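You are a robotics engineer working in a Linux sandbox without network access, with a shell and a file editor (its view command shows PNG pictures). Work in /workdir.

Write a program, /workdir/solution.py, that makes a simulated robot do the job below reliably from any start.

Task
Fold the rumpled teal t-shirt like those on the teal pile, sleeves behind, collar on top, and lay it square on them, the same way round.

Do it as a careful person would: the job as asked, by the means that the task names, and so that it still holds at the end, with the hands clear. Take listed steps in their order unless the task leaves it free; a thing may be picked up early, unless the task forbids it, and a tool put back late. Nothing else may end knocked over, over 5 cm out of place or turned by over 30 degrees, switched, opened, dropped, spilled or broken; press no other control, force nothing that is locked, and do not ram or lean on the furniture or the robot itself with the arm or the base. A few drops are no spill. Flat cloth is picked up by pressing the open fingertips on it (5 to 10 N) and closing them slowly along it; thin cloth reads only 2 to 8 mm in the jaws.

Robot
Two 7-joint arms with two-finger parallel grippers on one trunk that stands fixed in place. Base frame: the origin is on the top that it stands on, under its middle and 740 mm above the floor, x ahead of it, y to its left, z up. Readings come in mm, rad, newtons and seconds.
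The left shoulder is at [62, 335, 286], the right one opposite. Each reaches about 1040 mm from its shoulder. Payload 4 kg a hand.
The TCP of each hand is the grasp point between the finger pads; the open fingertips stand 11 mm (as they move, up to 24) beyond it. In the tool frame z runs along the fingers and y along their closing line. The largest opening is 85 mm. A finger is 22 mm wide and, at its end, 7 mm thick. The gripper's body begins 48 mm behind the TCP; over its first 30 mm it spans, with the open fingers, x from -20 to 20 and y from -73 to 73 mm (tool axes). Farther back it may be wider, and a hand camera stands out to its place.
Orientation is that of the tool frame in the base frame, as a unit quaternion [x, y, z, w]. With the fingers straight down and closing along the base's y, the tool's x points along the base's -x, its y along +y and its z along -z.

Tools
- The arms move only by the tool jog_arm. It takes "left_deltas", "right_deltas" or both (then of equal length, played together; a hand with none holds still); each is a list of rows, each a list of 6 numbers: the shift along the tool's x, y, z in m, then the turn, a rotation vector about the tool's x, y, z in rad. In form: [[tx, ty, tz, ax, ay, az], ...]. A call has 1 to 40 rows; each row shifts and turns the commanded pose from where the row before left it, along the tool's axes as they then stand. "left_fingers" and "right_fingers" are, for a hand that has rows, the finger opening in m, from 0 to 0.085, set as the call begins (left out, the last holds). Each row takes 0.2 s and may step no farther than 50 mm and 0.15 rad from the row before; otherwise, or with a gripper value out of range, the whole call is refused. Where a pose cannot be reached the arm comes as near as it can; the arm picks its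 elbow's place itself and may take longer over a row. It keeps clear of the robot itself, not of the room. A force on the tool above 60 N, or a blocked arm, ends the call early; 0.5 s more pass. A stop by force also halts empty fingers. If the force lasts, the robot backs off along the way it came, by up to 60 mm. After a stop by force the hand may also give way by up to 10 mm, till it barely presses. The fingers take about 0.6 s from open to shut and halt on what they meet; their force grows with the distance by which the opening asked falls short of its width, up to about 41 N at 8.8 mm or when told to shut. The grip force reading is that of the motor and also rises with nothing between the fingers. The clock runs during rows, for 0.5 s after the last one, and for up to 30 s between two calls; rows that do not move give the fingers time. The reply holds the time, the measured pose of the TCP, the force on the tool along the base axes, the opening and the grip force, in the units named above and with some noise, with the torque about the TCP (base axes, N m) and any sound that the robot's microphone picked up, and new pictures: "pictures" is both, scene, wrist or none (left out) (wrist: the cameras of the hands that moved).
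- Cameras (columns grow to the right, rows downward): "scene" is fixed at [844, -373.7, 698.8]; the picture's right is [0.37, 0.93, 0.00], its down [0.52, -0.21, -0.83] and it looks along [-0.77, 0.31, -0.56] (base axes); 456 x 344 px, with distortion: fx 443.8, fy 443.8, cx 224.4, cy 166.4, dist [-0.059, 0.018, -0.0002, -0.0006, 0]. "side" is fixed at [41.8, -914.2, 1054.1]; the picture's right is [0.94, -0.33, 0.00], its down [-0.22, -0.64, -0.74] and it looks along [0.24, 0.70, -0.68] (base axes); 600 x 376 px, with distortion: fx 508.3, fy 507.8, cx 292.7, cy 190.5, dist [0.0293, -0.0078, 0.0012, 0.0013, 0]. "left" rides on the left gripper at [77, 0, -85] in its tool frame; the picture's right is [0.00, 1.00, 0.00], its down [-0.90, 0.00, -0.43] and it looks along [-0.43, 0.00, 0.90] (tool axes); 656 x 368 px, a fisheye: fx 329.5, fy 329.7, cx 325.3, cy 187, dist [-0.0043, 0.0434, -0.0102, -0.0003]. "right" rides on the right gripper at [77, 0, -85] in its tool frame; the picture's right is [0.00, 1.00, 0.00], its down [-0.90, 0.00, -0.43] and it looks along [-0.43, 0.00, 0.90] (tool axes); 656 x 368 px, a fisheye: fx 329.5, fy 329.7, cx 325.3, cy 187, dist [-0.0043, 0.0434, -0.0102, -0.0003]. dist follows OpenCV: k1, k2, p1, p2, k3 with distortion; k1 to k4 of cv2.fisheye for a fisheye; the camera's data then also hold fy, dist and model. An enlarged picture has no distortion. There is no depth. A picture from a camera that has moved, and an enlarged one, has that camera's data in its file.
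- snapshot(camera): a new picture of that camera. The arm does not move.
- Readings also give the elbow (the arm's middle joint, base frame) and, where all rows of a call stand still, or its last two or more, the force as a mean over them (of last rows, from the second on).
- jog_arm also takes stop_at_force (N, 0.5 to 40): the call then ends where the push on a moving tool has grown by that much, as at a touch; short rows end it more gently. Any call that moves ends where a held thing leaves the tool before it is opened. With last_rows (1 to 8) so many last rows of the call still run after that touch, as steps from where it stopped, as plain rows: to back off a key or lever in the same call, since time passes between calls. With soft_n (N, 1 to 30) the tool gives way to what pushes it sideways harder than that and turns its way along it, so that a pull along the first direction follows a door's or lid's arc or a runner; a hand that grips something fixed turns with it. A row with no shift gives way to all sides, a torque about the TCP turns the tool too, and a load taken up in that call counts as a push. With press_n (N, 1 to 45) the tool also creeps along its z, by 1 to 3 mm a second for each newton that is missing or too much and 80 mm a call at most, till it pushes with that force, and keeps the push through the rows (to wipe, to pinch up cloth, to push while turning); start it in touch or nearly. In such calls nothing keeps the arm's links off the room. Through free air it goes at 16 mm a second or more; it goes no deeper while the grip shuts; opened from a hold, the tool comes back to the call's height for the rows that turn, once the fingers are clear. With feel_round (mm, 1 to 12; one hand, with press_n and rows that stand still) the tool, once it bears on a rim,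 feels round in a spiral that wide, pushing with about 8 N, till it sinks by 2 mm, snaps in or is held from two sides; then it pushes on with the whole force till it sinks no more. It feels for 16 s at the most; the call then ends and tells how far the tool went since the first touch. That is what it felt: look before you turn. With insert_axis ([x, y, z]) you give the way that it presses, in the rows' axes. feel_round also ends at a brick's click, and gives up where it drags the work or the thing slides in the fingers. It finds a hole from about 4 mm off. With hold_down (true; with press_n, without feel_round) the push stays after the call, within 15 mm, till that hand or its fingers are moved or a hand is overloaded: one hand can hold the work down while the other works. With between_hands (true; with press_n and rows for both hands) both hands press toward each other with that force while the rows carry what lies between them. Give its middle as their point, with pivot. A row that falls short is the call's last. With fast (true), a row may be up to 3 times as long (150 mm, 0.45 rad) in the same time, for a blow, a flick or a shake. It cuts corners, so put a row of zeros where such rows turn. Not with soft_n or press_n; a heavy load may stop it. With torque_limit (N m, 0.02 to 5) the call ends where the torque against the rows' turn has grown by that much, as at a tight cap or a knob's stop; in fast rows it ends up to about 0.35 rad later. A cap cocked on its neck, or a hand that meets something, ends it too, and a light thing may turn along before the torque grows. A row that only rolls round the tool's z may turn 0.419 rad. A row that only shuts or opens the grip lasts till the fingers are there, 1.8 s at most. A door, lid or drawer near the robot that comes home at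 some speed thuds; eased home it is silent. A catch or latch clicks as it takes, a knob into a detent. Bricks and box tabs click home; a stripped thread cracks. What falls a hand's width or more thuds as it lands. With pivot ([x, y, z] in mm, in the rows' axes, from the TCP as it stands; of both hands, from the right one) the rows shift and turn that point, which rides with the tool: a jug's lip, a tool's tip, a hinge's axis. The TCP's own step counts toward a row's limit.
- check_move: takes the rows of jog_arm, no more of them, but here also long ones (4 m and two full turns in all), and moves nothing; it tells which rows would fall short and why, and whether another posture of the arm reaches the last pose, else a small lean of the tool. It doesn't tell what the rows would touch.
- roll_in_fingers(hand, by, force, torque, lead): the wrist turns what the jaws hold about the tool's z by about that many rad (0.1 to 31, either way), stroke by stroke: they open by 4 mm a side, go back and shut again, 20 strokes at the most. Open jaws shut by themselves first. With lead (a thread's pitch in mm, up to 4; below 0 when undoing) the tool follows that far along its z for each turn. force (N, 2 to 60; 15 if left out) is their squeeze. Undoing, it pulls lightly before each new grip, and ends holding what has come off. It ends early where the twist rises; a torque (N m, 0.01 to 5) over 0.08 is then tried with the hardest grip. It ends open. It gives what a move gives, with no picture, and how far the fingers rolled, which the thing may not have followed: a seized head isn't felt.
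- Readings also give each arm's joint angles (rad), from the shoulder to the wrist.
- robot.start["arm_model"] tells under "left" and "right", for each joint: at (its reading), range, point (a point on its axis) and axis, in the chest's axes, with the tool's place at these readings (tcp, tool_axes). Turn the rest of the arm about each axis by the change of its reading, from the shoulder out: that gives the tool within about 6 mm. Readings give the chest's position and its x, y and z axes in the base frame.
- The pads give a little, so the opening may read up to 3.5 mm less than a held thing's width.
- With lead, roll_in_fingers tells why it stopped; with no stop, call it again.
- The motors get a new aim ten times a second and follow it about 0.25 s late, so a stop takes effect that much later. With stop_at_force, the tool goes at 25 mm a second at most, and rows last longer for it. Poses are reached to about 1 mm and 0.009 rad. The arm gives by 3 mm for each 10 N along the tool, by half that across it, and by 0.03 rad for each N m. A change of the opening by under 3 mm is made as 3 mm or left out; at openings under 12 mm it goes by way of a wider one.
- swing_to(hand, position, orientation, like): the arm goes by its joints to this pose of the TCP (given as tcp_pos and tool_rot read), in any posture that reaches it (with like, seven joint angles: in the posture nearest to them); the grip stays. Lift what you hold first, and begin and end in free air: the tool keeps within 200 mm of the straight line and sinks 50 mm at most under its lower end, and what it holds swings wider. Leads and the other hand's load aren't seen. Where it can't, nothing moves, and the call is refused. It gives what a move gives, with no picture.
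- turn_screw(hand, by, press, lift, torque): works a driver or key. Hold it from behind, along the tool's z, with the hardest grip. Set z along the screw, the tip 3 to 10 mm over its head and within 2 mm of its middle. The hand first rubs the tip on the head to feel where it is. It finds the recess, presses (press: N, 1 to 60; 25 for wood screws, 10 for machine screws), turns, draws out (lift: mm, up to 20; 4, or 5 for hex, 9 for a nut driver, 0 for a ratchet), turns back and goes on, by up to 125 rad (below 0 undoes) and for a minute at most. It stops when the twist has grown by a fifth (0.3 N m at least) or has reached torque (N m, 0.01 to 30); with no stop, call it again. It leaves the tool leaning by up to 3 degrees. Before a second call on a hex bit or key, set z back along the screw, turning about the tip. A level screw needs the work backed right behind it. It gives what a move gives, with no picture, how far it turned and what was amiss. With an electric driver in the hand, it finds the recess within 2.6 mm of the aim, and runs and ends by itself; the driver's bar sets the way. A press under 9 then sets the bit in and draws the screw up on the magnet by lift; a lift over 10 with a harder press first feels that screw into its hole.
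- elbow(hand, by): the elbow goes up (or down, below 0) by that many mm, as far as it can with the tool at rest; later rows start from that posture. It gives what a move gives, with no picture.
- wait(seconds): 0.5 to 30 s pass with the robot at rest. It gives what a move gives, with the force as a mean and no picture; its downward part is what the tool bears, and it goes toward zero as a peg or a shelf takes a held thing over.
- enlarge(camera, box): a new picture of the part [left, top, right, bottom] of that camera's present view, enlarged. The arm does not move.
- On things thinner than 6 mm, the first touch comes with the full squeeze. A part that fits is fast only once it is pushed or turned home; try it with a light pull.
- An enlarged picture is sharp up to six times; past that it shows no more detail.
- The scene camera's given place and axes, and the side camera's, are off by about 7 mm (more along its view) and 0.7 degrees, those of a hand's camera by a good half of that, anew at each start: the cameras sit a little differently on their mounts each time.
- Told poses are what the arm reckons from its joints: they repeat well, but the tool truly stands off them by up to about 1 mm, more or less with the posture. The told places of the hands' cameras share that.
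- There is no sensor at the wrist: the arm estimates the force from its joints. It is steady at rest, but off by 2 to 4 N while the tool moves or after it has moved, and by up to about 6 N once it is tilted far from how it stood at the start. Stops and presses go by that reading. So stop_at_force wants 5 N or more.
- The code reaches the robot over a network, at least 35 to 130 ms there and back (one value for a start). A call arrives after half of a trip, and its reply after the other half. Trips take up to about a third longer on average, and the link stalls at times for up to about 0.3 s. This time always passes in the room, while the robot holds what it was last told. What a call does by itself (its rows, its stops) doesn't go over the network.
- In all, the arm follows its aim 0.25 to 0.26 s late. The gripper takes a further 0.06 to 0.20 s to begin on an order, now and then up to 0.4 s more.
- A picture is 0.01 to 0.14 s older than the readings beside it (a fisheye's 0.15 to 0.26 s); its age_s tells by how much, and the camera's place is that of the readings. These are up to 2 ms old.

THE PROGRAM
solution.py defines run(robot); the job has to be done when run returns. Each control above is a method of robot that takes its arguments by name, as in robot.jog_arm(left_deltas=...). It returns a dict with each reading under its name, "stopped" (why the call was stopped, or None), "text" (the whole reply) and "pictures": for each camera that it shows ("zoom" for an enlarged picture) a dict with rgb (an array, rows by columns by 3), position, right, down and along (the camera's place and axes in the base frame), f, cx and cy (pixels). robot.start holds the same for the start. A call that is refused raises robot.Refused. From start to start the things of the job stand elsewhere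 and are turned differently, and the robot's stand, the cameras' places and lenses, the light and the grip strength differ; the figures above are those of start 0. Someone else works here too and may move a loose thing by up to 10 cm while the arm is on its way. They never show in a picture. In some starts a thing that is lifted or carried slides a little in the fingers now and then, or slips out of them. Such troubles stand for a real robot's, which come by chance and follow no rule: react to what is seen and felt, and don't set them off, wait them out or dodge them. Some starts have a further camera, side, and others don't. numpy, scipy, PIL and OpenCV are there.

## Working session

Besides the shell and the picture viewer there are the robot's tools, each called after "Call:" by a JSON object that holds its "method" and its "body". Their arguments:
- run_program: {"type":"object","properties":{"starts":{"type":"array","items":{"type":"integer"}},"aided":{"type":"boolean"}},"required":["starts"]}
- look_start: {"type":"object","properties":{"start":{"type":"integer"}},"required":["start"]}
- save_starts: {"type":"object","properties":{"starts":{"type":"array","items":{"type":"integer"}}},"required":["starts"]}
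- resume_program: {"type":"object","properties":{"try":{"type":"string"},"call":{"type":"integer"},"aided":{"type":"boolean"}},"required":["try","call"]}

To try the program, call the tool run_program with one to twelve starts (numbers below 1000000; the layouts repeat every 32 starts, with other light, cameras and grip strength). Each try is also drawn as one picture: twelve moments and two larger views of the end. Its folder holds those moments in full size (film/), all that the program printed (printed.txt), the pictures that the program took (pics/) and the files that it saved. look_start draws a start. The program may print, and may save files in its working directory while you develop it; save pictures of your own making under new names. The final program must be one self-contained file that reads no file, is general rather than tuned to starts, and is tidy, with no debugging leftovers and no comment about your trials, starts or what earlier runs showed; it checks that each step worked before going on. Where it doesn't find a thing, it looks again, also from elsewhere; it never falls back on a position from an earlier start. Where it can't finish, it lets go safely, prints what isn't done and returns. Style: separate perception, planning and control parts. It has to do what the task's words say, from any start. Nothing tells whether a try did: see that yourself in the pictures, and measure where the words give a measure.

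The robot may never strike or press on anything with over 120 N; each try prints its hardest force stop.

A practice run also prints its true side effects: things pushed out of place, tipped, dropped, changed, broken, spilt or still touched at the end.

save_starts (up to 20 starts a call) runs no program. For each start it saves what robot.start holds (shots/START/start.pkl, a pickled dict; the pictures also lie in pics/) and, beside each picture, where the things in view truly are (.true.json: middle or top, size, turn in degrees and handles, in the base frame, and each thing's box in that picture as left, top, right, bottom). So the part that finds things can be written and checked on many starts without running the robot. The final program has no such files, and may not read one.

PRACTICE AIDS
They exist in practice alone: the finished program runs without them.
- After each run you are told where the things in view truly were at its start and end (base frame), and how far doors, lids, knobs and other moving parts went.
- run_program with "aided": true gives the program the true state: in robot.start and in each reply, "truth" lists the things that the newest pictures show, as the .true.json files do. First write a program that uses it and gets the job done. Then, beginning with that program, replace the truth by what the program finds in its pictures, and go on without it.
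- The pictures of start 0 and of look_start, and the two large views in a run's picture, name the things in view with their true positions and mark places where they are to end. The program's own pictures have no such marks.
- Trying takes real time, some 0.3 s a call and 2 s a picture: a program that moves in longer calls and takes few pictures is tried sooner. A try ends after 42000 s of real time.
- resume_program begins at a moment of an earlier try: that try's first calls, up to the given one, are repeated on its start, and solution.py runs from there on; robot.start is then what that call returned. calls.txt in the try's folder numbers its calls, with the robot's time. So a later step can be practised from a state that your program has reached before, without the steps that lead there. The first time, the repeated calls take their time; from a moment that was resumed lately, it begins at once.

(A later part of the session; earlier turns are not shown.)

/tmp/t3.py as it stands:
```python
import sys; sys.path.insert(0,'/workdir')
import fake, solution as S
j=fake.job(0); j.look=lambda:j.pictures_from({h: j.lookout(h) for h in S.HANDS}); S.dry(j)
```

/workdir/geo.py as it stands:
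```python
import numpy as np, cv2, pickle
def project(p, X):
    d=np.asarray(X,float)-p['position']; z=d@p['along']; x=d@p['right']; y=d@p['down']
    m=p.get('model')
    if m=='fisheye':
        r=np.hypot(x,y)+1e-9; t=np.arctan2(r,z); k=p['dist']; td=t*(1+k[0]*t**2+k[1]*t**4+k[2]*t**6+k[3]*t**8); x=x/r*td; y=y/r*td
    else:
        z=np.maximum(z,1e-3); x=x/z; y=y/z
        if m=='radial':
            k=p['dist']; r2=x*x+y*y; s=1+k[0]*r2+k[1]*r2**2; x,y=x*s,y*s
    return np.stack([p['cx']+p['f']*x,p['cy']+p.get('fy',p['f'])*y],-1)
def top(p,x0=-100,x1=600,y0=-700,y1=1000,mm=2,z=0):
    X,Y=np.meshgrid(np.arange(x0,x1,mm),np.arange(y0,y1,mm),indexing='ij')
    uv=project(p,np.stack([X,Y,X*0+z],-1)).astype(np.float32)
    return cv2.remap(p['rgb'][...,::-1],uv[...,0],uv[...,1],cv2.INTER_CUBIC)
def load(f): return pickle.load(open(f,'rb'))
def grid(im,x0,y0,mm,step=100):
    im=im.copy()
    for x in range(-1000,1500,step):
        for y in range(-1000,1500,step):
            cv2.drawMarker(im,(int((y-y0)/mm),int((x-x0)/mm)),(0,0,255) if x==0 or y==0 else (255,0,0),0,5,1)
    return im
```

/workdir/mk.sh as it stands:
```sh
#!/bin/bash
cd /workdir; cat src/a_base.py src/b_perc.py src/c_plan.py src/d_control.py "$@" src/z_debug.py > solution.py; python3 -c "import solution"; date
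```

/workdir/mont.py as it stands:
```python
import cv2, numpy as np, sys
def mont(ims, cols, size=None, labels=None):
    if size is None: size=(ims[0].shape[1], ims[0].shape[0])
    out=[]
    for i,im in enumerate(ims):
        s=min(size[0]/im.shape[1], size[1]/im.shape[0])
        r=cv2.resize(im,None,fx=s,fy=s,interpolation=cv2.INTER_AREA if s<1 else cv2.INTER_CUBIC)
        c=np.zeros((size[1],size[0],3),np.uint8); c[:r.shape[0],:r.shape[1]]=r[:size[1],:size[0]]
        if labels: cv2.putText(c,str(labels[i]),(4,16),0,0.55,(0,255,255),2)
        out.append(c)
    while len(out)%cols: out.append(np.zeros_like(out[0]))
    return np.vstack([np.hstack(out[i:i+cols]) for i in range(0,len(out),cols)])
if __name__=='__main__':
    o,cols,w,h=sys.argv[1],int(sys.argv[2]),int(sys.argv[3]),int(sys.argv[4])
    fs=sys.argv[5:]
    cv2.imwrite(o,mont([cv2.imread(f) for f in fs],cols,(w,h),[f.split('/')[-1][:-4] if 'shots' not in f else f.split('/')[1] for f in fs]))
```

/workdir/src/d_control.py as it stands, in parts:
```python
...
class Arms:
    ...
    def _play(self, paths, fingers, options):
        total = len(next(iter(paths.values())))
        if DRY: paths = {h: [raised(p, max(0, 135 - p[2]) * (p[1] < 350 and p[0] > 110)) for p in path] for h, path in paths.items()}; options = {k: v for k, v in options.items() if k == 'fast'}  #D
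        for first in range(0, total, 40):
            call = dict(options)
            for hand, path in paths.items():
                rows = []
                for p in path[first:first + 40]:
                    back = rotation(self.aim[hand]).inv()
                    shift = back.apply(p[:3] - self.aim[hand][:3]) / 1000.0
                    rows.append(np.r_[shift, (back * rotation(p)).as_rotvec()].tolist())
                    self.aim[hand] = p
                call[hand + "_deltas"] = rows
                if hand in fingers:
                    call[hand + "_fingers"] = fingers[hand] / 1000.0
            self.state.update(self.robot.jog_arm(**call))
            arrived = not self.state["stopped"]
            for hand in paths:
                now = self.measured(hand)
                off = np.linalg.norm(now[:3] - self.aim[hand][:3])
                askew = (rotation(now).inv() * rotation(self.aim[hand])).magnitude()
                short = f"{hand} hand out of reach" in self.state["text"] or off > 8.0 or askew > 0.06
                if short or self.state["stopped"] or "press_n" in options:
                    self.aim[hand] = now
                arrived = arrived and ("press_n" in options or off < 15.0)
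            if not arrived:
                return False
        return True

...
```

View /workdir/start0/pics/000_scene.png

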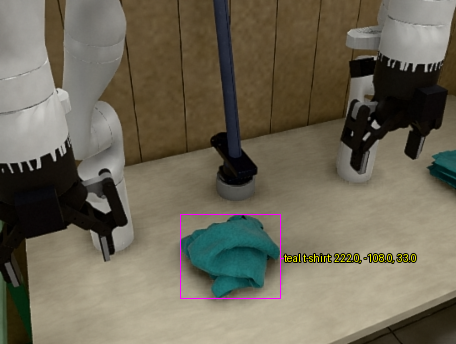

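View /workdir/start0/pics/000_side.png

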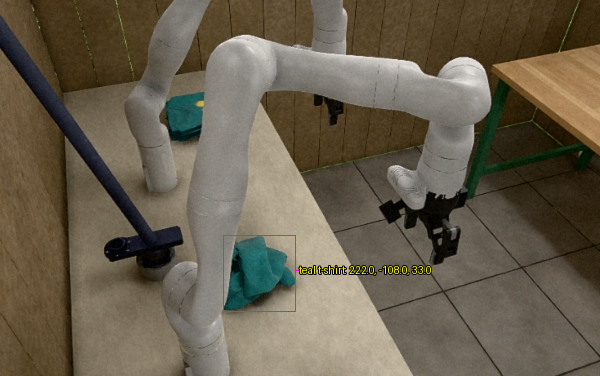

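```bash
cd /workdir; ls runs; cat lk.py sh.py data.py kin.py; cut -c1-260 runs/011_start1/log.txt | head -70
```

```text
003_start0
004_start0
004_start1
004_start10
004_start11
004_start2
004_start3
004_start4
004_start5
004_start6
004_start7
004_start8
004_start9
005_start0
006_start0
006_start1
006_start2
006_start3
007_start0
008_start0
009_start0
009_start1
009_start10
009_start11
009_start2
009_start3
009_start4
009_start5
009_start6
009_start7
009_start8
009_start9
010_start0
010_start1
010_start10
010_start11
010_start2
010_start3
010_start4
010_start5
010_start6
010_start7
010_start8
010_start9
011_start1
011_start2
#!/usr/bin/env python3
"""lk.py RUN cols mm 'look indices' [x0 x1 y0 y1 z]: blended, calibrated top views of looks (0 = first after the survey)"""
import sys,cv2,itertools
from data import *
from mont import mont
from geo import grid
run=sys.argv[1]; cols=int(sys.argv[2]); mm=float(sys.argv[3]); sel=sys.argv[4]
x0,x1,y0,y1,z=map(float,sys.argv[5:10]) if len(sys.argv)>5 else (10,560,-300,300,5)
ims=[];lab=[]
import os
for k,G in itertools.groupby(looks(run,int(os.environ.get('FIRST',15))),lambda l:l[0].split(':')[0]):
    L=list(G); L=eval(f'L[{sel}]') if ':' in sel else [L[i] for i in eval(f'[{sel}]') if -len(L)<=i<len(L)]
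    for name,ps,t,_ in L:
        oy=round(ps[0]['position'][1],-2) if ps[0]['position'][1]>400 else 0
        pts=np.stack(np.meshgrid(np.arange(x0,x1,mm),np.arange(y0,y1,mm)+oy,indexing='ij'),-1); a=0;w=1e-9
        for p in ps:
            rgb,seen=S.top_view(p,z,pts); tr=(seen+1e-9)*np.exp(-np.minimum(np.sum((pts-p['position'][:2])**2,-1)/120**2,15))+1e-20; a=a+rgb*tr[...,None]; w=w*1+tr
        im=grid(np.uint8(a/(w-1e-9)[...,None])[...,::-1],x0,y0+oy,mm)
        if t:
            for k,c in enumerate(t['own_corners']+[t['neck']]): cv2.circle(im,(int((c[1]-y0-oy)/mm),int((c[0]-x0)/mm)),3,[(0,0,255),(0,0,255),(0,255,255),(0,255,255),(255,0,255)][k],1)
        ims.append(im); lab.append(name[4:])
cv2.imwrite('v/a.jpg',mont(ims,cols,None,lab))
#!/usr/bin/env python3
"""sh.py RUN cols w h sel [camera] : montage of raw pictures"""
import sys,glob,cv2,pickle
from mont import mont
run=sys.argv[1]; cols,w,h=map(int,sys.argv[2:5]); sel=sys.argv[5] if len(sys.argv)>5 else ':'; cam=sys.argv[6].split(',') if len(sys.argv)>6 else None
ims=[];lab=[]
for d in sorted([d for r in run.split(',') for d in glob.glob(f'runs/{r}' if 'start' in r else f'runs/{r}*')],key=lambda s:(s[:8],len(s),s)):
    L=[]
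    for f in sorted(glob.glob(d+'/c*.pkl')):
        for c,p in pickle.load(open(f,'rb'))['pictures'].items():
            if not cam or c in cam: L.append((p['rgb'][...,::-1],d.split('start')[-1]+':'+f[-7:-4]+c[0]))
    L=eval(f'L[{sel}]') if ':' in sel else [L[i] for i in eval(f'[{sel}]') if -len(L)<=i<len(L)]
    for a,b in L: ims.append(a); lab.append(b)
cv2.imwrite('v/a.jpg',mont(ims,cols,(w,h),lab))
"""looks(run) -> list of (label, pictures(list, remounted), truth)"""
import glob,pickle,re,ast,numpy as np,solution as S
def mounts(d):
    for l in open(d+'/log.txt'):
        if 'mount {' in l:
            m=ast.literal_eval(l[l.index('{'):]); return {h:np.array(v)/[1,1,1,1000,1000,1000] for h,v in m.items()}
    return {h:np.zeros(6) for h in S.HANDS}
def looks(run,first=15):
    out=[]
    for d in sorted([d for r in run.split(',') for d in glob.glob(f'runs/{r}' if 'start' in r else f'runs/{r}*')],key=lambda s:(s[:8],len(s),s)):
        M=mounts(d); last=-5
        for f in sorted(glob.glob(d+'/c*.pkl')):
            n=int(f[-7:-4])
            if n<first: continue
            D=pickle.load(open(f,'rb'))
            ps=[S.remounted(p,M[c]) for c,p in D['pictures'].items() if c in M]
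            if not ps: continue
            t=next((t for t in D['truth'] or [] if t['name']=='teal t-shirt'),None)
            if n==last+1: out[-1][1].extend(ps); out[-1][2]=out[-1][2] or t
            else: out.append([d[5:8]+'/'+d.split('start')[-1]+':%d'%n,ps,t,D['truth']])
            last=n
    return out
import numpy as np, pickle
from scipy.spatial.transform import Rotation as Rot
from scipy.optimize import least_squares
import sys; sys.path.insert(0,'/workdir/src')
from lib0 import ori
d=pickle.load(open('/workdir/shots/0/start.pkl','rb'))
class Kin:
    def __init__(s,h):
        m=d['arm_model'][h]; c=np.array(d['chest position'])
        s.at=np.array(m['at']); s.rng=np.array(m['range']); s.pt=np.array(m['point'])+c; s.ax=np.array(m['axis']); s.ax/=np.linalg.norm(s.ax,axis=1)[:,None]
        s.tcp=np.array(m['tcp'])+c; s.R=np.array(m['tool_axes']).T
    def fk(s,q,full=False):
        R=np.eye(3); t=np.zeros(3); P=[];Ax=[]
        Rs=Rot.from_rotvec(s.ax*(np.array(q)-s.at)[:,None]).as_matrix()
        for i in range(7):
            P.append(R@s.pt[i]+t); Ax.append(R@s.ax[i])
            t=t+R@(s.pt[i]-Rs[i]@s.pt[i]); R=R@Rs[i]
        if full: return R@s.tcp+t,R@s.R,np.array(P),np.array(Ax)
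        return R@s.tcp+t,R@s.R
    def ik(s,p,Rm,q0,it=60):
        q=np.array(q0,float)
        for _ in range(it):
            a,B,P,Ax=s.fk(q,True)
            e=np.r_[(p-a)/300,Rot.from_matrix(Rm@B.T).as_rotvec()]
            if np.linalg.norm(e)<1e-3: break
            J=np.vstack([np.cross(Ax,a-P).T/300,Ax.T])
            for k in range(3):
                dq=J.T@np.linalg.solve(J@J.T+1e-3*np.eye(6),e)
                bad=((q+1e-6>=s.rng[:,1])&(dq>0))|((q-1e-6<=s.rng[:,0])&(dq<0))
                if not bad.any(): break
                J[:,bad]=0
            q=np.clip(q+dq*min(1,0.4/np.abs(dq).max()),s.rng[:,0],s.rng[:,1])
        return q,np.linalg.norm(e)
if __name__=='__main__':
    np.set_printoptions(precision=2,suppress=True)
    for h in('left','right'):
        K=Kin(h)
        p,R,P,Ax=K.fk(np.zeros(7),True); print(p,R,P,Ax,sep='\n')
        print(K.fk([0,0.5,0,1.3,0,1.34,0]))
[   0]       TRUE [[305, -166, 35], [308, -191, 1], [250, -237, 1], [278, -81, 11]] neck [209, -177, 2] open 0.17 top 92.0 
[   5]   #1 swing_to t=7.9 | l [455,-64,372] F[0,0,0] w85.3 q[46,36,4,43,-2,100,136] e[236,154,625] | r [400,-330,451] F[3,0,-1] w85.3 q[-4,-11,-3,93,-1,78,1] e[-18,-330,699] 
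[  10]   #2 swing_to t=15.4 | l [400,330,450] F[-1,-1,-1] w85.3 q[-4,-10,-3,93,-1,78,1] e[-17,330,699] | r [400,-330,450] F[2,-1,-1] w85.3 q[-4,-10,-3,93,-1,78,1] e[-17,-330,699] 
[  12]   #3 jog_arm t=18.1 | l [231,601,479] F[-1,-1,0] w85.3 q[-14,-6,50,81,-9,97,63] e[17,327,704] | r [331,-149,299] F[2,1,2] w85.3 q[19,4,-16,104,1,72,85] e[89,-326,706] 
[  13]       TRUE [[305, -166, 35], [308, -191, 1], [250, -237, 1], [278, -81, 11]] neck [209, -177, 2] open 0.17 top 92.0 
[  17]   #6 jog_arm t=23.1 | l [281,560,329] F[1,-2,-1] w85.3 q[-19,-4,19,107,9,71,-65] e[34,327,706] | r [300,-130,450] F[1,-1,0] w85.3 q[72,3,28,78,6,104,-123] e[74,-305,706] 
[  18]       TRUE [[305, -166, 35], [308, -191, 1], [250, -237, 1], [278, -81, 11]] neck [209, -177, 2] open 0.17 top 92.0 
[  23]   #9 jog_arm t=27.3 | l [330,249,300] F[-1,0,0] w85.3 q[20,-3,3,111,0,72,104] e[43,342,706] | r [331,-249,280] F[1,-1,1] w85.3 q[66,-4,47,114,3,68,-19] e[58,-353,706] 
[  24]       TRUE [[305, -166, 35], [308, -191, 1], [250, -237, 1], [278, -81, 11]] neck [209, -177, 2] open 0.17 top 92.0 
[  27]   #12 jog_arm t=30.7 | l [244,150,550] F[-2,0,-1] w85.3 q[-30,-26,-37,75,-17,105,-14] e[-109,242,661] | r [245,-150,550] F[1,-1,1] w85.3 q[72,-14,5,76,19,106,-60] e[35,-425,695] 
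[  27]       TRUE [[305, -166, 35], [308, -191, 1], [250, -237, 1], [278, -81, 11]] neck [209, -177, 2] open 0.17 top 92.0 
[  29] pile (array([244.6, 521. ]), 0.0, array([227.2, 208. ]))
[  29] edge 480.0 mount {'left': [-0.3, 1.1, -1.7, 1.8, 1.0, -3.3], 'right': [-6.2, -0.4, -2.6, -0.2, 3.1, -0.3]}
[  31]   #15 jog_arm t=33.2 | l [244,150,550] F[-2,0,-1] w85.3 q[-30,-26,-37,75,-17,105,-14] e[-108,242,661] | r [245,-150,549] F[2,-1,1] w85.3 q[72,-14,5,76,19,106,-60] e[35,-425,695] 
[  31]       TRUE [[305, -166, 35], [308, -191, 1], [250, -237, 1], [278, -81, 11]] neck [209, -177, 2] open 0.17 top 92.0 
[  32] pinch {'right': array([212. , -38. ,  21.6,  45. ,   0. ,   0. ])}
[  34]   #18 jog_arm t=35.7 | r [213,-38,135] F[1,0,2] w45.2 q[67,18,6,123,-3,40,-14] e[115,-213,686] 
[  34]   #19 jog_arm t=36.9 | r [213,-37,135] F[1,-1,1] w45.2 q[67,18,6,123,-3,39,-14] e[115,-213,686] 
[  35]   #20 jog_arm t=38.1 | r [213,-37,135] F[1,-1,2] w45.2 q[67,18,6,123,-3,39,-14] e[115,-213,686] 
[  36]   #21 jog_arm t=39.9 | r [213,-37,135] F[1,-1,2] w0.0 q[67,18,6,123,-3,39,-14] e[115,-213,686] 
[  39]   #22 jog_arm t=44.1 | l [245,560,549] F[0,-1,0] w85.3 q[-15,-12,38,72,-7,103,51] e[-20,316,699] | r [300,290,640] F[1,0,1] w0.0 q[70,28,6,23,-5,83,-8] e[131,-147,658] 
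[  43]   #23 jog_arm t=48.2 | r [300,-270,135] F[2,1,1] w0.0 q[35,10,25,135,-7,37,25] e[127,-291,699] 
[  43]   #24 jog_arm t=49.4 | r [300,-270,134] F[2,0,0] w44.8 q[35,11,25,135,-7,38,24] e[129,-289,699] 
[  44]   #25 jog_arm t=50.6 | r [300,-270,244] F[1,0,0] w44.8 q[38,-3,23,122,1,63,14] e[47,-348,706] 
[  46]   #26 jog_arm t=52.9 | l [245,150,550] F[-1,-1,-1] w85.3 q[-29,-26,-37,75,-16,105,-15] e[-108,245,662] | r [244,-150,549] F[2,0,1] w84.8 q[38,-14,-15,76,11,103,-50] e[-16,-397,694] 
[  46]       TRUE [[305, -166, 35], [308, -191, 1], [250, -237, 1], [278, -81, 11]] neck [209, -177, 2] open 0.17 top 92.0 
[  47] pinch {'left': array([305. , 234. ,  23.1,   0. ,   0. ,   0. ]), 'right': array([ 305. , -234. ,   23.1,   -0. ,    0. ,    0. ])}
[  49]   #29 jog_arm t=56.3 | l [305,232,135] F[-2,-1,0] w31.6 q[-20,18,-50,132,22,39,-46] e[172,380,688] | r [306,-234,134] F[0,1,1] w32.1 q[28,11,8,134,-2,36,-19] e[133,-298,699] 
[  50]   #30 jog_arm t=57.5 | l [305,232,135] F[-2,-1,0] w31.6 q[-20,17,-50,132,22,39,-46] e[171,379,689] | r [306,-233,134] F[0,1,2] w32.1 q[28,11,8,134,-2,36,-19] e[132,-298,699] 
[  51]   #31 jog_arm t=58.8 | l [305,232,135] F[-2,-1,0] w31.6 q[-20,17,-50,132,22,39,-46] e[171,379,689] | r [305,-233,134] F[0,1,2] w32.1 q[28,11,8,134,-2,36,-19] e[132,-298,699] 
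[  52]   #32 jog_arm t=60.0 | l [305,232,135] F[-2,-1,0] w0.0 q[-20,17,-50,132,22,39,-46] e[172,379,689] | r [305,-233,134] F[0,2,2] w0.0 q[28,11,8,134,-2,36,-19] e[132,-298,699] 
[  53]   #33 jog_arm t=62.1 | l [380,229,440] F[-2,0,-2] w0.0 q[-36,9,-65,77,8,98,3] e[104,374,702] | r [380,-229,439] F[1,-1,1] w0.0 q[26,3,10,79,-1,98,13] e[83,-325,706] 
[  55]   #34 jog_arm t=63.1 | l [380,285,440] F[-1,-1,-1] w0.0 q[-47,6,-61,79,5,98,17] e[78,363,705] | r [379,-285,439] F[0,0,1] w0.0 q[21,1,14,81,0,98,23] e[70,-332,707] 
[  55] span 570.0
[  57]   #35 jog_arm t=66.1 | l [171,259,134] F[-1,0,-3] w0.0 q[-8,26,-53,134,18,58,-31] e[237,362,667] | r [170,-259,134] F[2,0,2] w0.0 q[38,15,6,137,-1,53,-2] e[147,-268,693] 
[  58]   #36 jog_arm t=67.4 | l [171,258,134] F[0,0,-2] w45.2 q[-8,26,-53,134,18,58,-31] e[236,362,667] | r [170,-259,134] F[2,0,1] w44.8 q[38,15,6,137,-1,53,-2] e[147,-268,693] 
[  59]   #37 jog_arm t=68.6 | l [171,259,246] F[-1,-1,-1] w45.6 q[-27,6,-63,123,4,80,-9] e[88,354,705] | r [170,-259,244] F[2,1,1] w44.8 q[39,-1,6,125,1,79,-4] e[61,-336,707] 
[  60]   #38 jog_arm t=70.7 | l [245,150,550] F[-1,0,0] w85.3 q[-33,-27,-37,75,-18,106,-12] e[-108,230,659] | r [245,-149,549] F[1,-1,0] w84.8 q[38,-14,-16,75,11,103,-50] e[-16,-396,694] 
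[  61]       TRUE [[305, -166, 35], [308, -191, 1], [250, -237, 1], [278, -81, 11]] neck [209, -177, 2] open 0.17 top 92.0 
[  62] pinch {'left': array([446.9, 159.4,  23.1, -90.1,  -0. ,  -0. ]), 'right': array([ 446.6, -159.6,   23.1,   89.9,    0. ,    0. ])}
[  64]   #41 jog_arm t=74.5 | l [448,158,136] F[0,0,-2] w32.1 q[-11,39,-54,104,38,57,31] e[317,389,614] | r [447,-159,136] F[0,0,0] w32.3 q[7,30,-23,105,15,48,51] e[265,-310,653] 
[  65]   #42 jog_arm t=76.4 | l [448,158,136] F[0,0,-2] w32.1 q[-11,39,-54,104,38,57,31] e[317,389,614] | r [446,-159,134] F[1,0,-1] w32.3 q[7,30,-23,105,15,48,51] e[266,-309,652] 
[  66]   #43 jog_arm t=77.6 | l [448,158,136] F[0,0,-2] w32.1 q[-11,39,-54,104,38,57,31] e[317,389,614] | r [447,-159,134] F[1,0,0] w32.3 q[7,30,-23,105,15,48,51] e[266,-309,652] 
[  67]   #44 jog_arm t=78.8 | l [448,158,136] F[0,0,-2] w0.0 q[-11,39,-54,104,38,57,31] e[317,389,614] | r [447,-159,134] F[1,0,-1] w0.0 q[7,30,-23,105,15,48,51] e[266,-309,652] 
[  67] hem span 333.01896215909704 turn -0.060449709893646286
[  70]   #45 jog_arm t=81.9 | l [400,166,521] F[-1,-1,1] w0.0 q[-23,15,-72,60,18,107,50] e[151,380,694] | r [400,-167,520] F[0,-1,0] w0.0 q[3,8,-28,60,4,105,61] e[113,-333,703] 
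```

```bash
cd /workdir; python3 - <<'E'
s=open('src/d_control.py').read()
s=s.replace("max(0, 135 - p[2]) * (p[1] < 350 and p[0] > 110)","max(0, 135 * np.clip((520 - p[1]) / 250, 0, 1) - p[2])")
open('src/d_control.py','w').write(s)
E
./mk.sh src/e_job.py; python3 /tmp/t3.py 2>&1 | cut -c1-230 | tail -50
```

```text
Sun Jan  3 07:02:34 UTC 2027
21 rows 6 l [447. 159. 135.] q[ 39  28  22 106 -13  48  79] r [ 447. -160.  135.] q[ 29  27   8 106  -5  47  71] gap 109 pole 177 
22 rows 3 l [447. 159. 135.] q[ 39  28  22 106 -13  48  79] r [ 447. -160.  135.] q[ 29  27   8 106  -5  47  71] gap 109 pole 232 
23 rows 3 l [447. 159. 135.] q[ 39  28  22 106 -13  48  79] r [ 447. -160.  135.] q[ 29  27   8 106  -5  47  71] gap 109 pole 232 
24 rows 1 l [447. 159. 135.] q[ 39  28  22 106 -13  48  79] r [ 447. -160.  135.] q[ 29  27   8 106  -5  47  71] gap 109 pole 232 
25 rows 12 l [400. 167. 520.] q[ 46   6  25  62  -3 105  68] r [ 400. -167.  520.] q[ 32   6   9  61  -1 105  66] gap 109 pole 225 
26 rows 21 l [100. 167. 135.] q[ 55  18  17 138 -27  55  74] r [ 100. -167.  135.] q[ 40  18  -2 137 -23  52  67] gap 113 pole 121 
27 rows 1 l [100. 167. 135.] q[ 55  18  17 138 -27  55  74] r [ 100. -167.  135.] q[ 40  18  -2 137 -23  52  67] gap 113 pole 121 
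28 rows 6 l [ 80. 167. 137.] q[ 56  15  16 141 -29  52  74] r [  80. -167.  137.] q[ 40  15  -3 141 -26  50  68] gap 82 pole 84 
29 rows 9 l [245. 150. 550.] q[ 55 -13  -5  75  15 104 -55] r [ 245. -150.  550.] q[ 35 -14 -17  75  10 103 -48] gap 123 pole 131 
30 rows 4 l [400. 250. 300.] q[ 43   7  34 102  -4  73  -8] r [200. -40. 300.] q[ 39   4 -27 104   2  72 -66] gap 183 pole 120 
31 rows 4 l [416. 249. 135.] q[ 36  23  30 117 -17  44   5] r [ 89. 168. 135.] q[  70   39  -28   90   20   57 -103] gap 28 pole 70 
32 rows 3 l [416. 249. 135.] q[ 36  23  30 117 -17  44   5] r [ 89. 168. 135.] q[  70   39  -28   90   20   57 -103] gap 28 pole 70 
33 rows 3 l [416. 249. 135.] q[ 36  23  30 117 -17  44   5] r [ 89. 168. 135.] q[  70   39  -28   90   20   57 -103] gap 28 pole 70 
34 rows 1 l [416. 249. 135.] q[ 36  23  30 117 -17  44   5] r [ 89. 168. 135.] q[  70   39  -28   90   20   57 -103] gap 28 pole 70 
35 rows 12 l [416. -19. 135.] q[ 61  37  26  91 -19  56 -29] r [ 91.  62. 135.] q[ 59  29 -33 110  15  46 -99] gap 32 pole 36 
36 rows 1 l [416. -19. 135.] q[ 61  37  26  91 -19  56 -29] r [ 91.  62. 135.] q[ 59  29 -33 110  15  46 -99] gap 43 pole 36 
37 rows 6 l [416. -44. 142.] q[ 62  38  26  87 -19  59 -31] r [ 91.  37. 142.] q[ 57  26 -34 114  14  45 -98] gap 46 pole 22 
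38 rows 4 l [400. 200. 300.] q[ 50   9  35  99  -5  73 -14] r [200. -60. 300.] q[ 28   2 -35 106   1  72 -64] gap 83 pole 39 
39 rows 6 l [245. 150. 550.] q[ 72 -13   5  76  19 106 -60] r [ 245. -150.  550.] q[ 22 -15 -24  75   6 102 -44] gap 175 pole 130 
40 rows 4 l [200.  40. 300.] q[ 72   3   8 105   0  72 -63] r [ 400. -250.  300.] q[ 15   7   2 101   0  73 -13] gap 183 pole 120 
41 rows 4 l [  89. -167.  135.] q[ 88  35   2  91  -1  54 -85] r [ 417. -249.  135.] q[ 14  21   2 116  -1  42 -11] gap 56 pole 21 
42 rows 3 l [  89. -167.  135.] q[ 88  35   2  91  -1  54 -85] r [ 417. -249.  135.] q[ 14  21   2 116  -1  42 -11] gap 56 pole 21 
43 rows 3 l [  89. -167.  135.] q[ 88  35   2  91  -1  54 -85] r [ 417. -249.  135.] q[ 14  21   2 116  -1  42 -11] gap 56 pole 21 
44 rows 1 l [  89. -167.  135.] q[ 88  35   2  91  -1  54 -85] r [ 417. -249.  135.] q[ 14  21   2 116  -1  42 -11] gap 56 pole 21 
45 rows 12 l [ 91. -63. 135.] q[ 82  25  -1 111  -5  45 -79] r [417.  20. 135.] q[ 44  36  -1  90   1  54 -45] gap 57 pole 21 
46 rows 1 l [ 91. -63. 135.] q[ 82  25  -1 111  -5  45 -79] r [417.  20. 135.] q[ 44  36  -1  90   1  54 -45] gap 85 pole 36 
47 rows 6 l [ 91. -38. 142.] q[ 81  21  -1 115  -5  44 -78] r [417.  45. 142.] q[ 46  37  -1  86   1  57 -47] gap 90 pole 22 
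48 rows 4 l [200.  60. 300.] q[ 68   1   6 107   0  72 -62] r [ 400. -200.  300.] q[ 23   9   2  98   0  73 -20] gap 112 pole 39 
49 rows 6 l [245. 150. 550.] q[ 70 -13   4  76  18 106 -59] r [ 245. -150.  550.] q[ 35 -14 -17  75  10 103 -48] gap 175 pole 130 
50 rows 4 l [200. 110. 250.] q[ 68  -3  10 120   1  62 -68] r [ 200. -110.  250.] q[ 35  -2 -22 120  -1  62 -66] gap 97 pole 141 
51 rows 4 l [ 76.  99. 135.] q[ 47  28  18 141 -51  60 -13] r [  76. -102.  135.] q[ 20  29 -16 140 -43  47 -27] gap 102 pole 81 
52 rows 3 l [ 76.  99. 135.] q[ 47  28  18 141 -51  60 -13] r [  76. -102.  135.] q[ 20  29 -16 140 -43  47 -27] gap 114 pole 81 
53 rows 3 l [ 76.  99. 135.] q[ 47  28  18 141 -51  60 -13] r [  76. -102.  135.] q[ 20  29 -16 140 -43  47 -27] gap 114 pole 81 
54 rows 1 l [ 76.  99. 135.] q[ 47  28  18 141 -51  60 -13] r [  76. -102.  135.] q[ 20  29 -16 140 -43  47 -27] gap 114 pole 81 
55 rows 18 l [217.  88. 239.] q[  87    2   32  119   -1   60 -127] r [217. -90. 239.] q[  56    2   -1  118    0   60 -129] gap 43 pole 27 
56 rows 9 l [443.  89. 135.] q[ 36  59  33  62 -34 107 -95] r [443. -89. 135.] q[  26   57    8   61  -19  101 -106] gap 38 pole 153 
57 rows 1 l [443.  89. 135.] q[ 36  59  33  62 -34 107 -95] r [443. -89. 135.] q[  26   57    8   61  -19  101 -106] gap 38 pole 239 
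58 rows 4 l [478.  89. 235.] q[ 34  50  34  56 -34 111 -97] r [478. -89. 235.] q[  24   48    8   55  -20  106 -107] gap 42 pole 243 
59 rows 9 l [245. 150. 550.] q[ 77 -14   8  76  20 106 -61] r [ 245. -150.  550.] q[ 42 -13 -13  75  12 104 -51] gap 75 pole 140 
60 rows 7 l [454.  71. 135.] q[  52   34   29   97  -20   54 -105] r [454. -88. 135.] q[ 26  42  37 118 -81  77 154] gap 77 pole 164 
61 rows 3 l [454.  71. 135.] q[  52   34   29   97  -20   54 -105] r [454. -88. 135.] q[ 26  42  37 118 -81  77 154] gap 77 pole 190 
62 rows 3 l [454.  71. 135.] q[  52   34   29   97  -20   54 -105] r [454. -88. 135.] q[ 26  42  37 118 -81  77 154] gap 77 pole 190 
63 rows 1 l [454.  71. 135.] q[  52   34   29   97  -20   54 -105] r [454. -88. 135.] q[ 26  42  37 118 -81  77 154] gap 77 pole 190 
64 rows 7 l [375.  72. 324.] q[  65   15   34   89   -8   79 -120] r [ 375. -100.  315.] q[ 38  10  45 119 -59  76 125] gap 77 pole 171 
65 rows 26 l [375. 795. 324.] q[-34  42  55  54 -33  97 -15] r [373. 618. 306.] q[ 71  71  21  27 -87  24  78] gap 76 pole 100 
66 rows 14 l [146. 795. 104.] q[-81  48  36 101 -65  78  60] r [162. 622. 101.] q[ 88  80  35  27 -65  32  87] gap 12 pole 22 
67 rows 1 l [146. 795. 104.] q[-81  48  36 101 -65  78  60] r [162. 622. 101.] q[ 88  80  35  27 -65  32  87] gap 12 pole 22 
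68 rows 4 l [110. 795. 156.] q[-84  43  39  97 -60  84  57] r [129. 622. 152.] q[ 86  77  32  24 -67  39  85] gap 15 pole 27 
69 rows 7 l [110. 795. 256.] q[-82  35  42  90 -55  93  46] r [245. 552. 265.] q[ 85  61  40  40 -66  45  43] gap 28 pole 27 
70 rows 8 l [215. 720. 380.] q[-55  12  31  83 -21  86  87] r [275. 460. 150.] q[  76   55   15   81 -122   31  127] gap 92 pole 32 
```

Call:
{"method": "run_program", "body": {"starts": [1,2], "aided": true}}

```text
start 1: the program ran to its end; ended at 177 s after 107 calls; force stops 0; side effects: none; picture: runs/012_start1/film.png
truly, at the start (base frame, mm): teal t-shirt middle [268.0, -201.0, 33.0], its own corners (two of the hem, then the upper outer ends) [[305.0, -166.0, 35.0], [308.0, -191.0, 1.0], [250.0, -237.0, 1.0], [278.0, -81.0, 11.0]], the middle of its top edge [209.0, -177.0, 2.0], 17% lying open
truly, at the end (base frame, mm): teal t-shirt middle [268.0, -201.0, 33.0], its own corners (two of the hem, then the upper outer ends) [[305.0, -166.0, 35.0], [308.0, -191.0, 1.0], [250.0, -237.0, 1.0], [278.0, -81.0, 11.0]], the middle of its top edge [209.0, -177.0, 2.0], 17% lying open; folded teal t-shirt middle [245.0, 517.0, 52.0], turned 90.0 degrees; folded teal t-shirt middle [240.0, 522.0, 31.0], turned 91.0 degrees; folded teal t-shirt middle [237.0, 518.0, 10.0], turned 89.0 degrees

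start 2: the program ran to its end; ended at 165 s after 107 calls; force stops 0; side effects: none; picture: runs/012_start2/film.png
truly, at the start (base frame, mm): teal t-shirt middle [246.0, -10.0, 33.0], its own corners (two of the hem, then the upper outer ends) [[266.0, 37.0, 35.0], [279.0, 16.0, 1.0], [245.0, -51.0, 1.0], [206.0, 103.0, 11.0]], the middle of its top edge [183.0, -13.0, 2.0], 17% lying open
truly, at the end (base frame, mm): teal t-shirt middle [246.0, -10.0, 33.0], its own corners (two of the hem, then the upper outer ends) [[266.0, 37.0, 35.0], [279.0, 16.0, 1.0], [245.0, -51.0, 1.0], [206.0, 103.0, 11.0]], the middle of its top edge [183.0, -13.0, 2.0], 17% lying open; folded teal t-shirt middle [245.0, 717.0, 52.0], turned 90.0 degrees; folded teal t-shirt middle [240.0, 722.0, 31.0], turned 91.0 degrees; folded teal t-shirt middle [237.0, 718.0, 10.0], turned 89.0 degrees
```

```bash
cd /workdir; for s in 1 2; do echo == $s; grep -v TRUE runs/012_start$s/log.txt | awk '/#45 /{f=1} f' | sed 's/ jog_arm//; s/ F\[[^]]*\]//g; s/^\[ *[0-9]*\]//' | cut -c1-250 | awk -v s=$s '{ if ($0 ~ /NOTE/ || $0 !~ /w3[1-9]\.|w40\./) print }' | tail -$((s==1?60:14)); done
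```

```text
== 1
   #45 t=82.0 | l [400,166,520] w0.0 q[-22,14,-69,60,17,107,50] e[149,376,695] | r [399,-166,521] w0.0 q[2,8,-30,60,5,105,60] e[112,-334,703] 
   #46 t=87.0 | l [100,164,135] w0.0 q[-8,38,-69,135,12,48,18] e[309,373,623] | r [99,-166,137] w0.0 q[9,23,-41,136,-9,48,47] e[222,-312,674] 
   #47 t=88.2 | l [101,164,135] w28.0 q[-8,38,-69,135,12,48,18] e[309,373,622] | r [99,-166,137] w28.0 q[9,23,-41,136,-9,48,47] e[222,-312,674] 
   #48 t=90.0 | l [80,164,136] w28.0 q[-8,36,-72,139,10,43,17] e[296,374,632] | r [79,-165,138] w28.0 q[8,21,-43,139,-12,45,48] e[206,-316,680] 
   #49 t=93.1 | l [245,149,550] w85.3 q[-81,14,-155,75,25,107,-65] e[59,430,695] | r [245,-150,551] w85.3 q[-26,-25,-37,74,-14,105,-17] e[-105,-257,666] 
   #52 t=96.6 | l [401,248,300] w85.3 q[-43,19,-73,99,19,76,-35] e[153,428,685] | r [200,-40,301] w85.3 q[-50,-27,-82,103,-27,82,-27] e[-74,-186,658] 
 pinch {'left': array([416.5, 249.4,  23.1,   0. ,   0. ,   0. ]), 'right': array([ 89.1, 168. ,  23.1,   0. ,   0. ,   0. ])}
   #56 t=103.2 | l [416,248,135] w0.0 q[-27,34,-57,115,37,51,-50] e[261,442,638] | r [89,169,137] w0.0 q[-70,-41,-137,89,-32,62,-58] e[-49,-69,598] 
   #57 t=106.3 | l [417,-26,136] w0.0 q[26,50,-46,78,40,78,-77] e[351,194,558] | r [94,58,137] w0.0 q[-82,-24,-142,121,-47,44,-28] e[18,-161,669] 
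   #58 t=107.5 | l [417,-26,136] w28.0 q[26,50,-46,78,40,78,-77] e[351,194,558] | r [94,58,137] w28.0 q[-81,-24,-142,121,-47,44,-28] e[18,-161,669] 
   #59 t=109.4 | l [417,-51,142] w28.0 q[30,52,-45,73,39,81,-76] e[348,174,550] | r [93,33,142] w28.0 q[-81,-21,-140,125,-45,43,-27] e[18,-182,678] 
   #60 t=111.1 | l [400,198,300] w28.0 q[-30,19,-67,97,18,76,-41] e[172,405,684] | r [200,-61,302] w28.0 q[-72,-2,-128,106,-2,72,-56] e[38,-314,706] 
   #61 t=113.7 | l [245,149,551] w85.3 q[-34,-28,-37,75,-19,106,-12] e[-108,224,657] | r [245,-151,551] w85.3 q[-67,15,-148,74,29,110,-69] e[85,-436,693] 
   #64 t=115.8 | l [200,38,300] w85.3 q[-53,-35,-75,103,-34,88,-18] e[-98,139,626] | r [400,-250,300] w85.3 q[-45,32,-91,99,32,83,-50] e[203,-492,647] 
 pinch {'right': array([ 416.6, -249.5,   23.1,    0. ,    0. ,    0. ]), 'left': array([  89.1, -167. ,   23.1,    0. ,    0. ,    0. ])}
   #68 t=123.0 | l [91,-170,136] w0.0 q[-71,-42,-137,89,-31,61,-59] e[-49,69,598] | r [415,-249,136] w0.0 q[-34,43,-72,115,48,60,-62] e[290,-495,597] 
   #69 t=126.1 | l [95,-61,136] w0.0 q[-83,-24,-143,121,-47,44,-28] e[21,158,668] | r [416,24,136] w0.0 q[23,54,-56,78,47,83,-82] e[376,-208,536] 
   #70 t=127.3 | l [95,-61,136] w28.0 q[-83,-24,-143,121,-47,44,-28] e[21,158,668] | r [416,24,136] w28.0 q[23,54,-56,78,47,83,-82] e[376,-208,536] 
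   #71 t=129.1 | l [95,-36,141] w28.0 q[-82,-21,-141,125,-46,43,-27] e[22,180,677] | r [416,50,142] w28.0 q[26,56,-56,72,47,86,-81] e[374,-187,527] 
   #72 t=131.0 | l [201,58,301] w28.0 q[-70,-3,-126,106,-3,72,-55] e[36,308,706] | r [399,-200,301] w28.0 q[-35,31,-86,97,31,82,-55] e[225,-460,651] 
   #73 t=133.1 | l [245,149,551] w85.3 q[-66,15,-147,75,29,110,-70] e[89,436,692] | r [245,-150,551] w85.3 q[-62,16,-146,75,30,111,-71] e[97,-438,691] 
   #76 t=135.3 | l [201,109,251] w85.3 q[-69,2,-123,119,1,62,-65] e[48,341,707] | r [199,-110,252] w85.3 q[-61,2,-116,118,2,63,-66] e[53,-347,706] 
 pinch {'left': array([ 75.9,  99.5,  22.6,  30. , -41.6, -24. ]), 'right': array([  76.1, -101.7,   22.6,  -30. ,  -41.6,   24. ])}
   #80 t=140.9 | l [77,96,136] w0.0 q[-115,-36,-131,139,-52,76,0] e[152,97,625] | r [75,-100,137] w0.0 q[-118,-34,-133,139,-51,74,-1] e[157,-110,632] 
   #81 t=145.4 | l [218,86,239] w0.0 q[-54,-22,-87,116,-24,67,-94] e[-46,203,673] | r [216,-89,240] w0.0 q[-53,-17,-92,116,-19,64,-102] e[-24,-236,687] 
   #85 t=150.2 | l [445,88,136] w0.0 q[-145,-61,-143,59,-35,109,-92] e[352,103,487] | r [443,-88,136] w0.0 q[-140,-64,-130,60,-43,114,-86] e[342,-75,466] 
   #87 t=151.3 | l [444,88,136] w28.0 q[-145,-61,-143,59,-35,109,-92] e[352,103,487] | r [443,-88,136] w28.0 q[-140,-64,-130,60,-43,114,-86] e[342,-75,466] 
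   #88 t=152.7 | l [478,88,236] w28.0 q[-147,-51,-142,54,-36,113,-94] e[328,135,545] | r [478,-89,236] w28.0 q[-143,-54,-129,54,-44,117,-89] e[326,-109,526] 
   #89 t=155.3 | l [246,149,551] w85.3 q[-106,13,-169,75,19,105,-56] e[17,414,696] | r [245,-150,552] w85.3 q[-86,14,-158,75,24,107,-62] e[49,-429,695] 
 pinch {'left': array([446. ,  71. ,  22.3,  90. ,   0. ,   0. ]), 'right': array([446. , -87.9,  22. ,  90. ,   0. ,  50. ])}
   #95 t=162.0 | l [447,69,135] w0.0 q[-130,-35,-151,96,-20,54,-104] e[202,134,630] | r [445,-87,136] w0.0 q[-44,81,-89,117,61,38,29] e[353,-625,355] 
   #96 t=164.1 | l [375,71,324] w0.0 q[-118,-16,-146,87,-9,80,-117] e[102,216,689] | r [374,-100,317] w0.0 q[-51,66,-114,117,41,51,21] e[288,-636,464] 
   #98 t=168.7 | l [374,594,323] w0.0 q[-175,-28,-105,86,-27,87,-20] e[264,301,653] | r [374,424,318] w0.0 q[35,61,-72,56,53,43,4] e[363,-127,496] 
   #100 t=171.2 | l [289,594,247] w0.0 q[-176,-28,-86,115,-45,74,16] e[262,303,654] | r [289,425,237] w0.0 q[39,58,-61,74,65,26,0] e[342,-113,511] 
       NOTE left hand out of reach, approached as far as the arm can: row 6 (row 6: joint 1 at its end (1 is at the shoulder); short by 9.0 mm and 0.017 rad)
   #102 t=172.6 | l [289,594,247] w26.0 q[-176,-28,-86,115,-45,74,16] e[261,303,655] | r [289,425,237] w26.0 q[39,58,-60,74,66,26,0] e[341,-113,512] 
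   #103 t=173.6 | l [288,594,245] w26.0 q[-175,-28,-85,115,-45,73,17] e[259,302,656] | r [268,424,217] w26.0 q[37,63,-65,75,66,26,6] e[361,-112,484] 
       NOTE left hand out of reach, approached as far as the arm can: row 1 (row 1: joint 1 at its end (1 is at the shoulder); short by 31.0 mm and 0.052 rad)
   #104 t=174.5 | l [285,595,247] w26.0 q[-176,-26,-86,116,-45,72,17] e[250,304,661] | r [261,408,230] w26.0 q[37,58,-62,79,65,24,-4] e[348,-125,514] 
       NOTE left hand out of reach, approached as far as the arm can: row 1 (row 1: joint 1 at its end (1 is at the shoulder); short by 41.0 mm and 0.105 rad)
   #105 t=177.2 | l [214,520,380] w85.3 q[-103,-17,-22,107,-21,86,83] e[83,209,688] | r [275,260,150] w85.3 q[49,42,-10,118,41,-40,-9] e[249,-119,598] 
== 2
 pinch {'left': array([454. ,  71. ,  22.3,  90. ,   0. ,   0. ]), 'right': array([454. , -87.9,  22. ,  90. ,   0. ,  50. ])}
   #95 t=152.6 | l [455,71,136] w0.0 q[-130,-35,-149,95,-21,55,-102] e[204,129,627] | r [452,-86,136] w0.0 q[-43,79,-86,115,57,36,33] e[353,-620,371] 
   #96 t=154.6 | l [375,72,325] w0.0 q[-118,-16,-145,87,-9,80,-117] e[100,216,689] | r [373,-99,317] w0.0 q[-52,63,-112,117,37,49,25] e[278,-634,479] 
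   #98 t=159.4 | l [376,608,326] w0.0 q[-175,-41,-85,84,-42,97,-5] e[339,295,599] | r [373,441,319] w0.0 q[38,63,-72,51,53,45,6] e[357,-109,486] 
       NOTE left hand out of reach, approached as far as the arm can: row 17 (row 17: joint 1 at its end (1 is at the shoulder); short by 4.0 mm and 0.0 rad)
   #100 t=160.4 | l [376,609,325] w0.0 q[-175,-41,-86,84,-42,97,-5] e[340,297,599] | r [373,466,313] w0.0 q[40,64,-70,50,55,39,5] e[354,-97,476] 
       NOTE left hand out of reach, approached as far as the arm can: row 1 (row 1: joint 1 at its end (1 is at the shoulder); short by 26.0 mm and 0.0 rad)
   #102 t=161.4 | l [376,609,325] w26.0 q[-175,-41,-86,84,-42,97,-5] e[340,297,599] | r [373,466,314] w26.0 q[40,64,-70,50,55,39,5] e[354,-97,476] 
   #103 t=162.3 | l [371,611,321] w26.0 q[-175,-41,-86,86,-42,96,-4] e[337,296,601] | r [345,483,289] w26.0 q[43,65,-69,51,57,37,7] e[345,-79,468] 
       NOTE left hand out of reach, approached as far as the arm can: row 1 (row 1: joint 1 at its end (1 is at the shoulder); short by 36.0 mm and 0.07 rad)
   #104 t=163.2 | l [368,614,321] w26.0 q[-175,-39,-87,86,-41,94,-4] e[329,297,608] | r [332,492,286] w26.0 q[45,65,-68,50,57,38,5] e[335,-68,467] 
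       NOTE left hand out of reach, approached as far as the arm can: row 1 (row 1: joint 1 at its end (1 is at the shoulder); short by 43.0 mm and 0.087 rad)
   #105 t=164.6 | l [365,615,323] w85.1 q[-175,-40,-84,87,-43,95,1] e[336,296,602] | r [322,486,263] w85.1 q[43,65,-64,57,59,30,-1] e[341,-77,471] 
       NOTE left hand out of reach, approached as far as the arm can: row 1 (row 1: joint 1 at its end (1 is at the shoulder); short by 28.0 mm and 0.227 rad)
```

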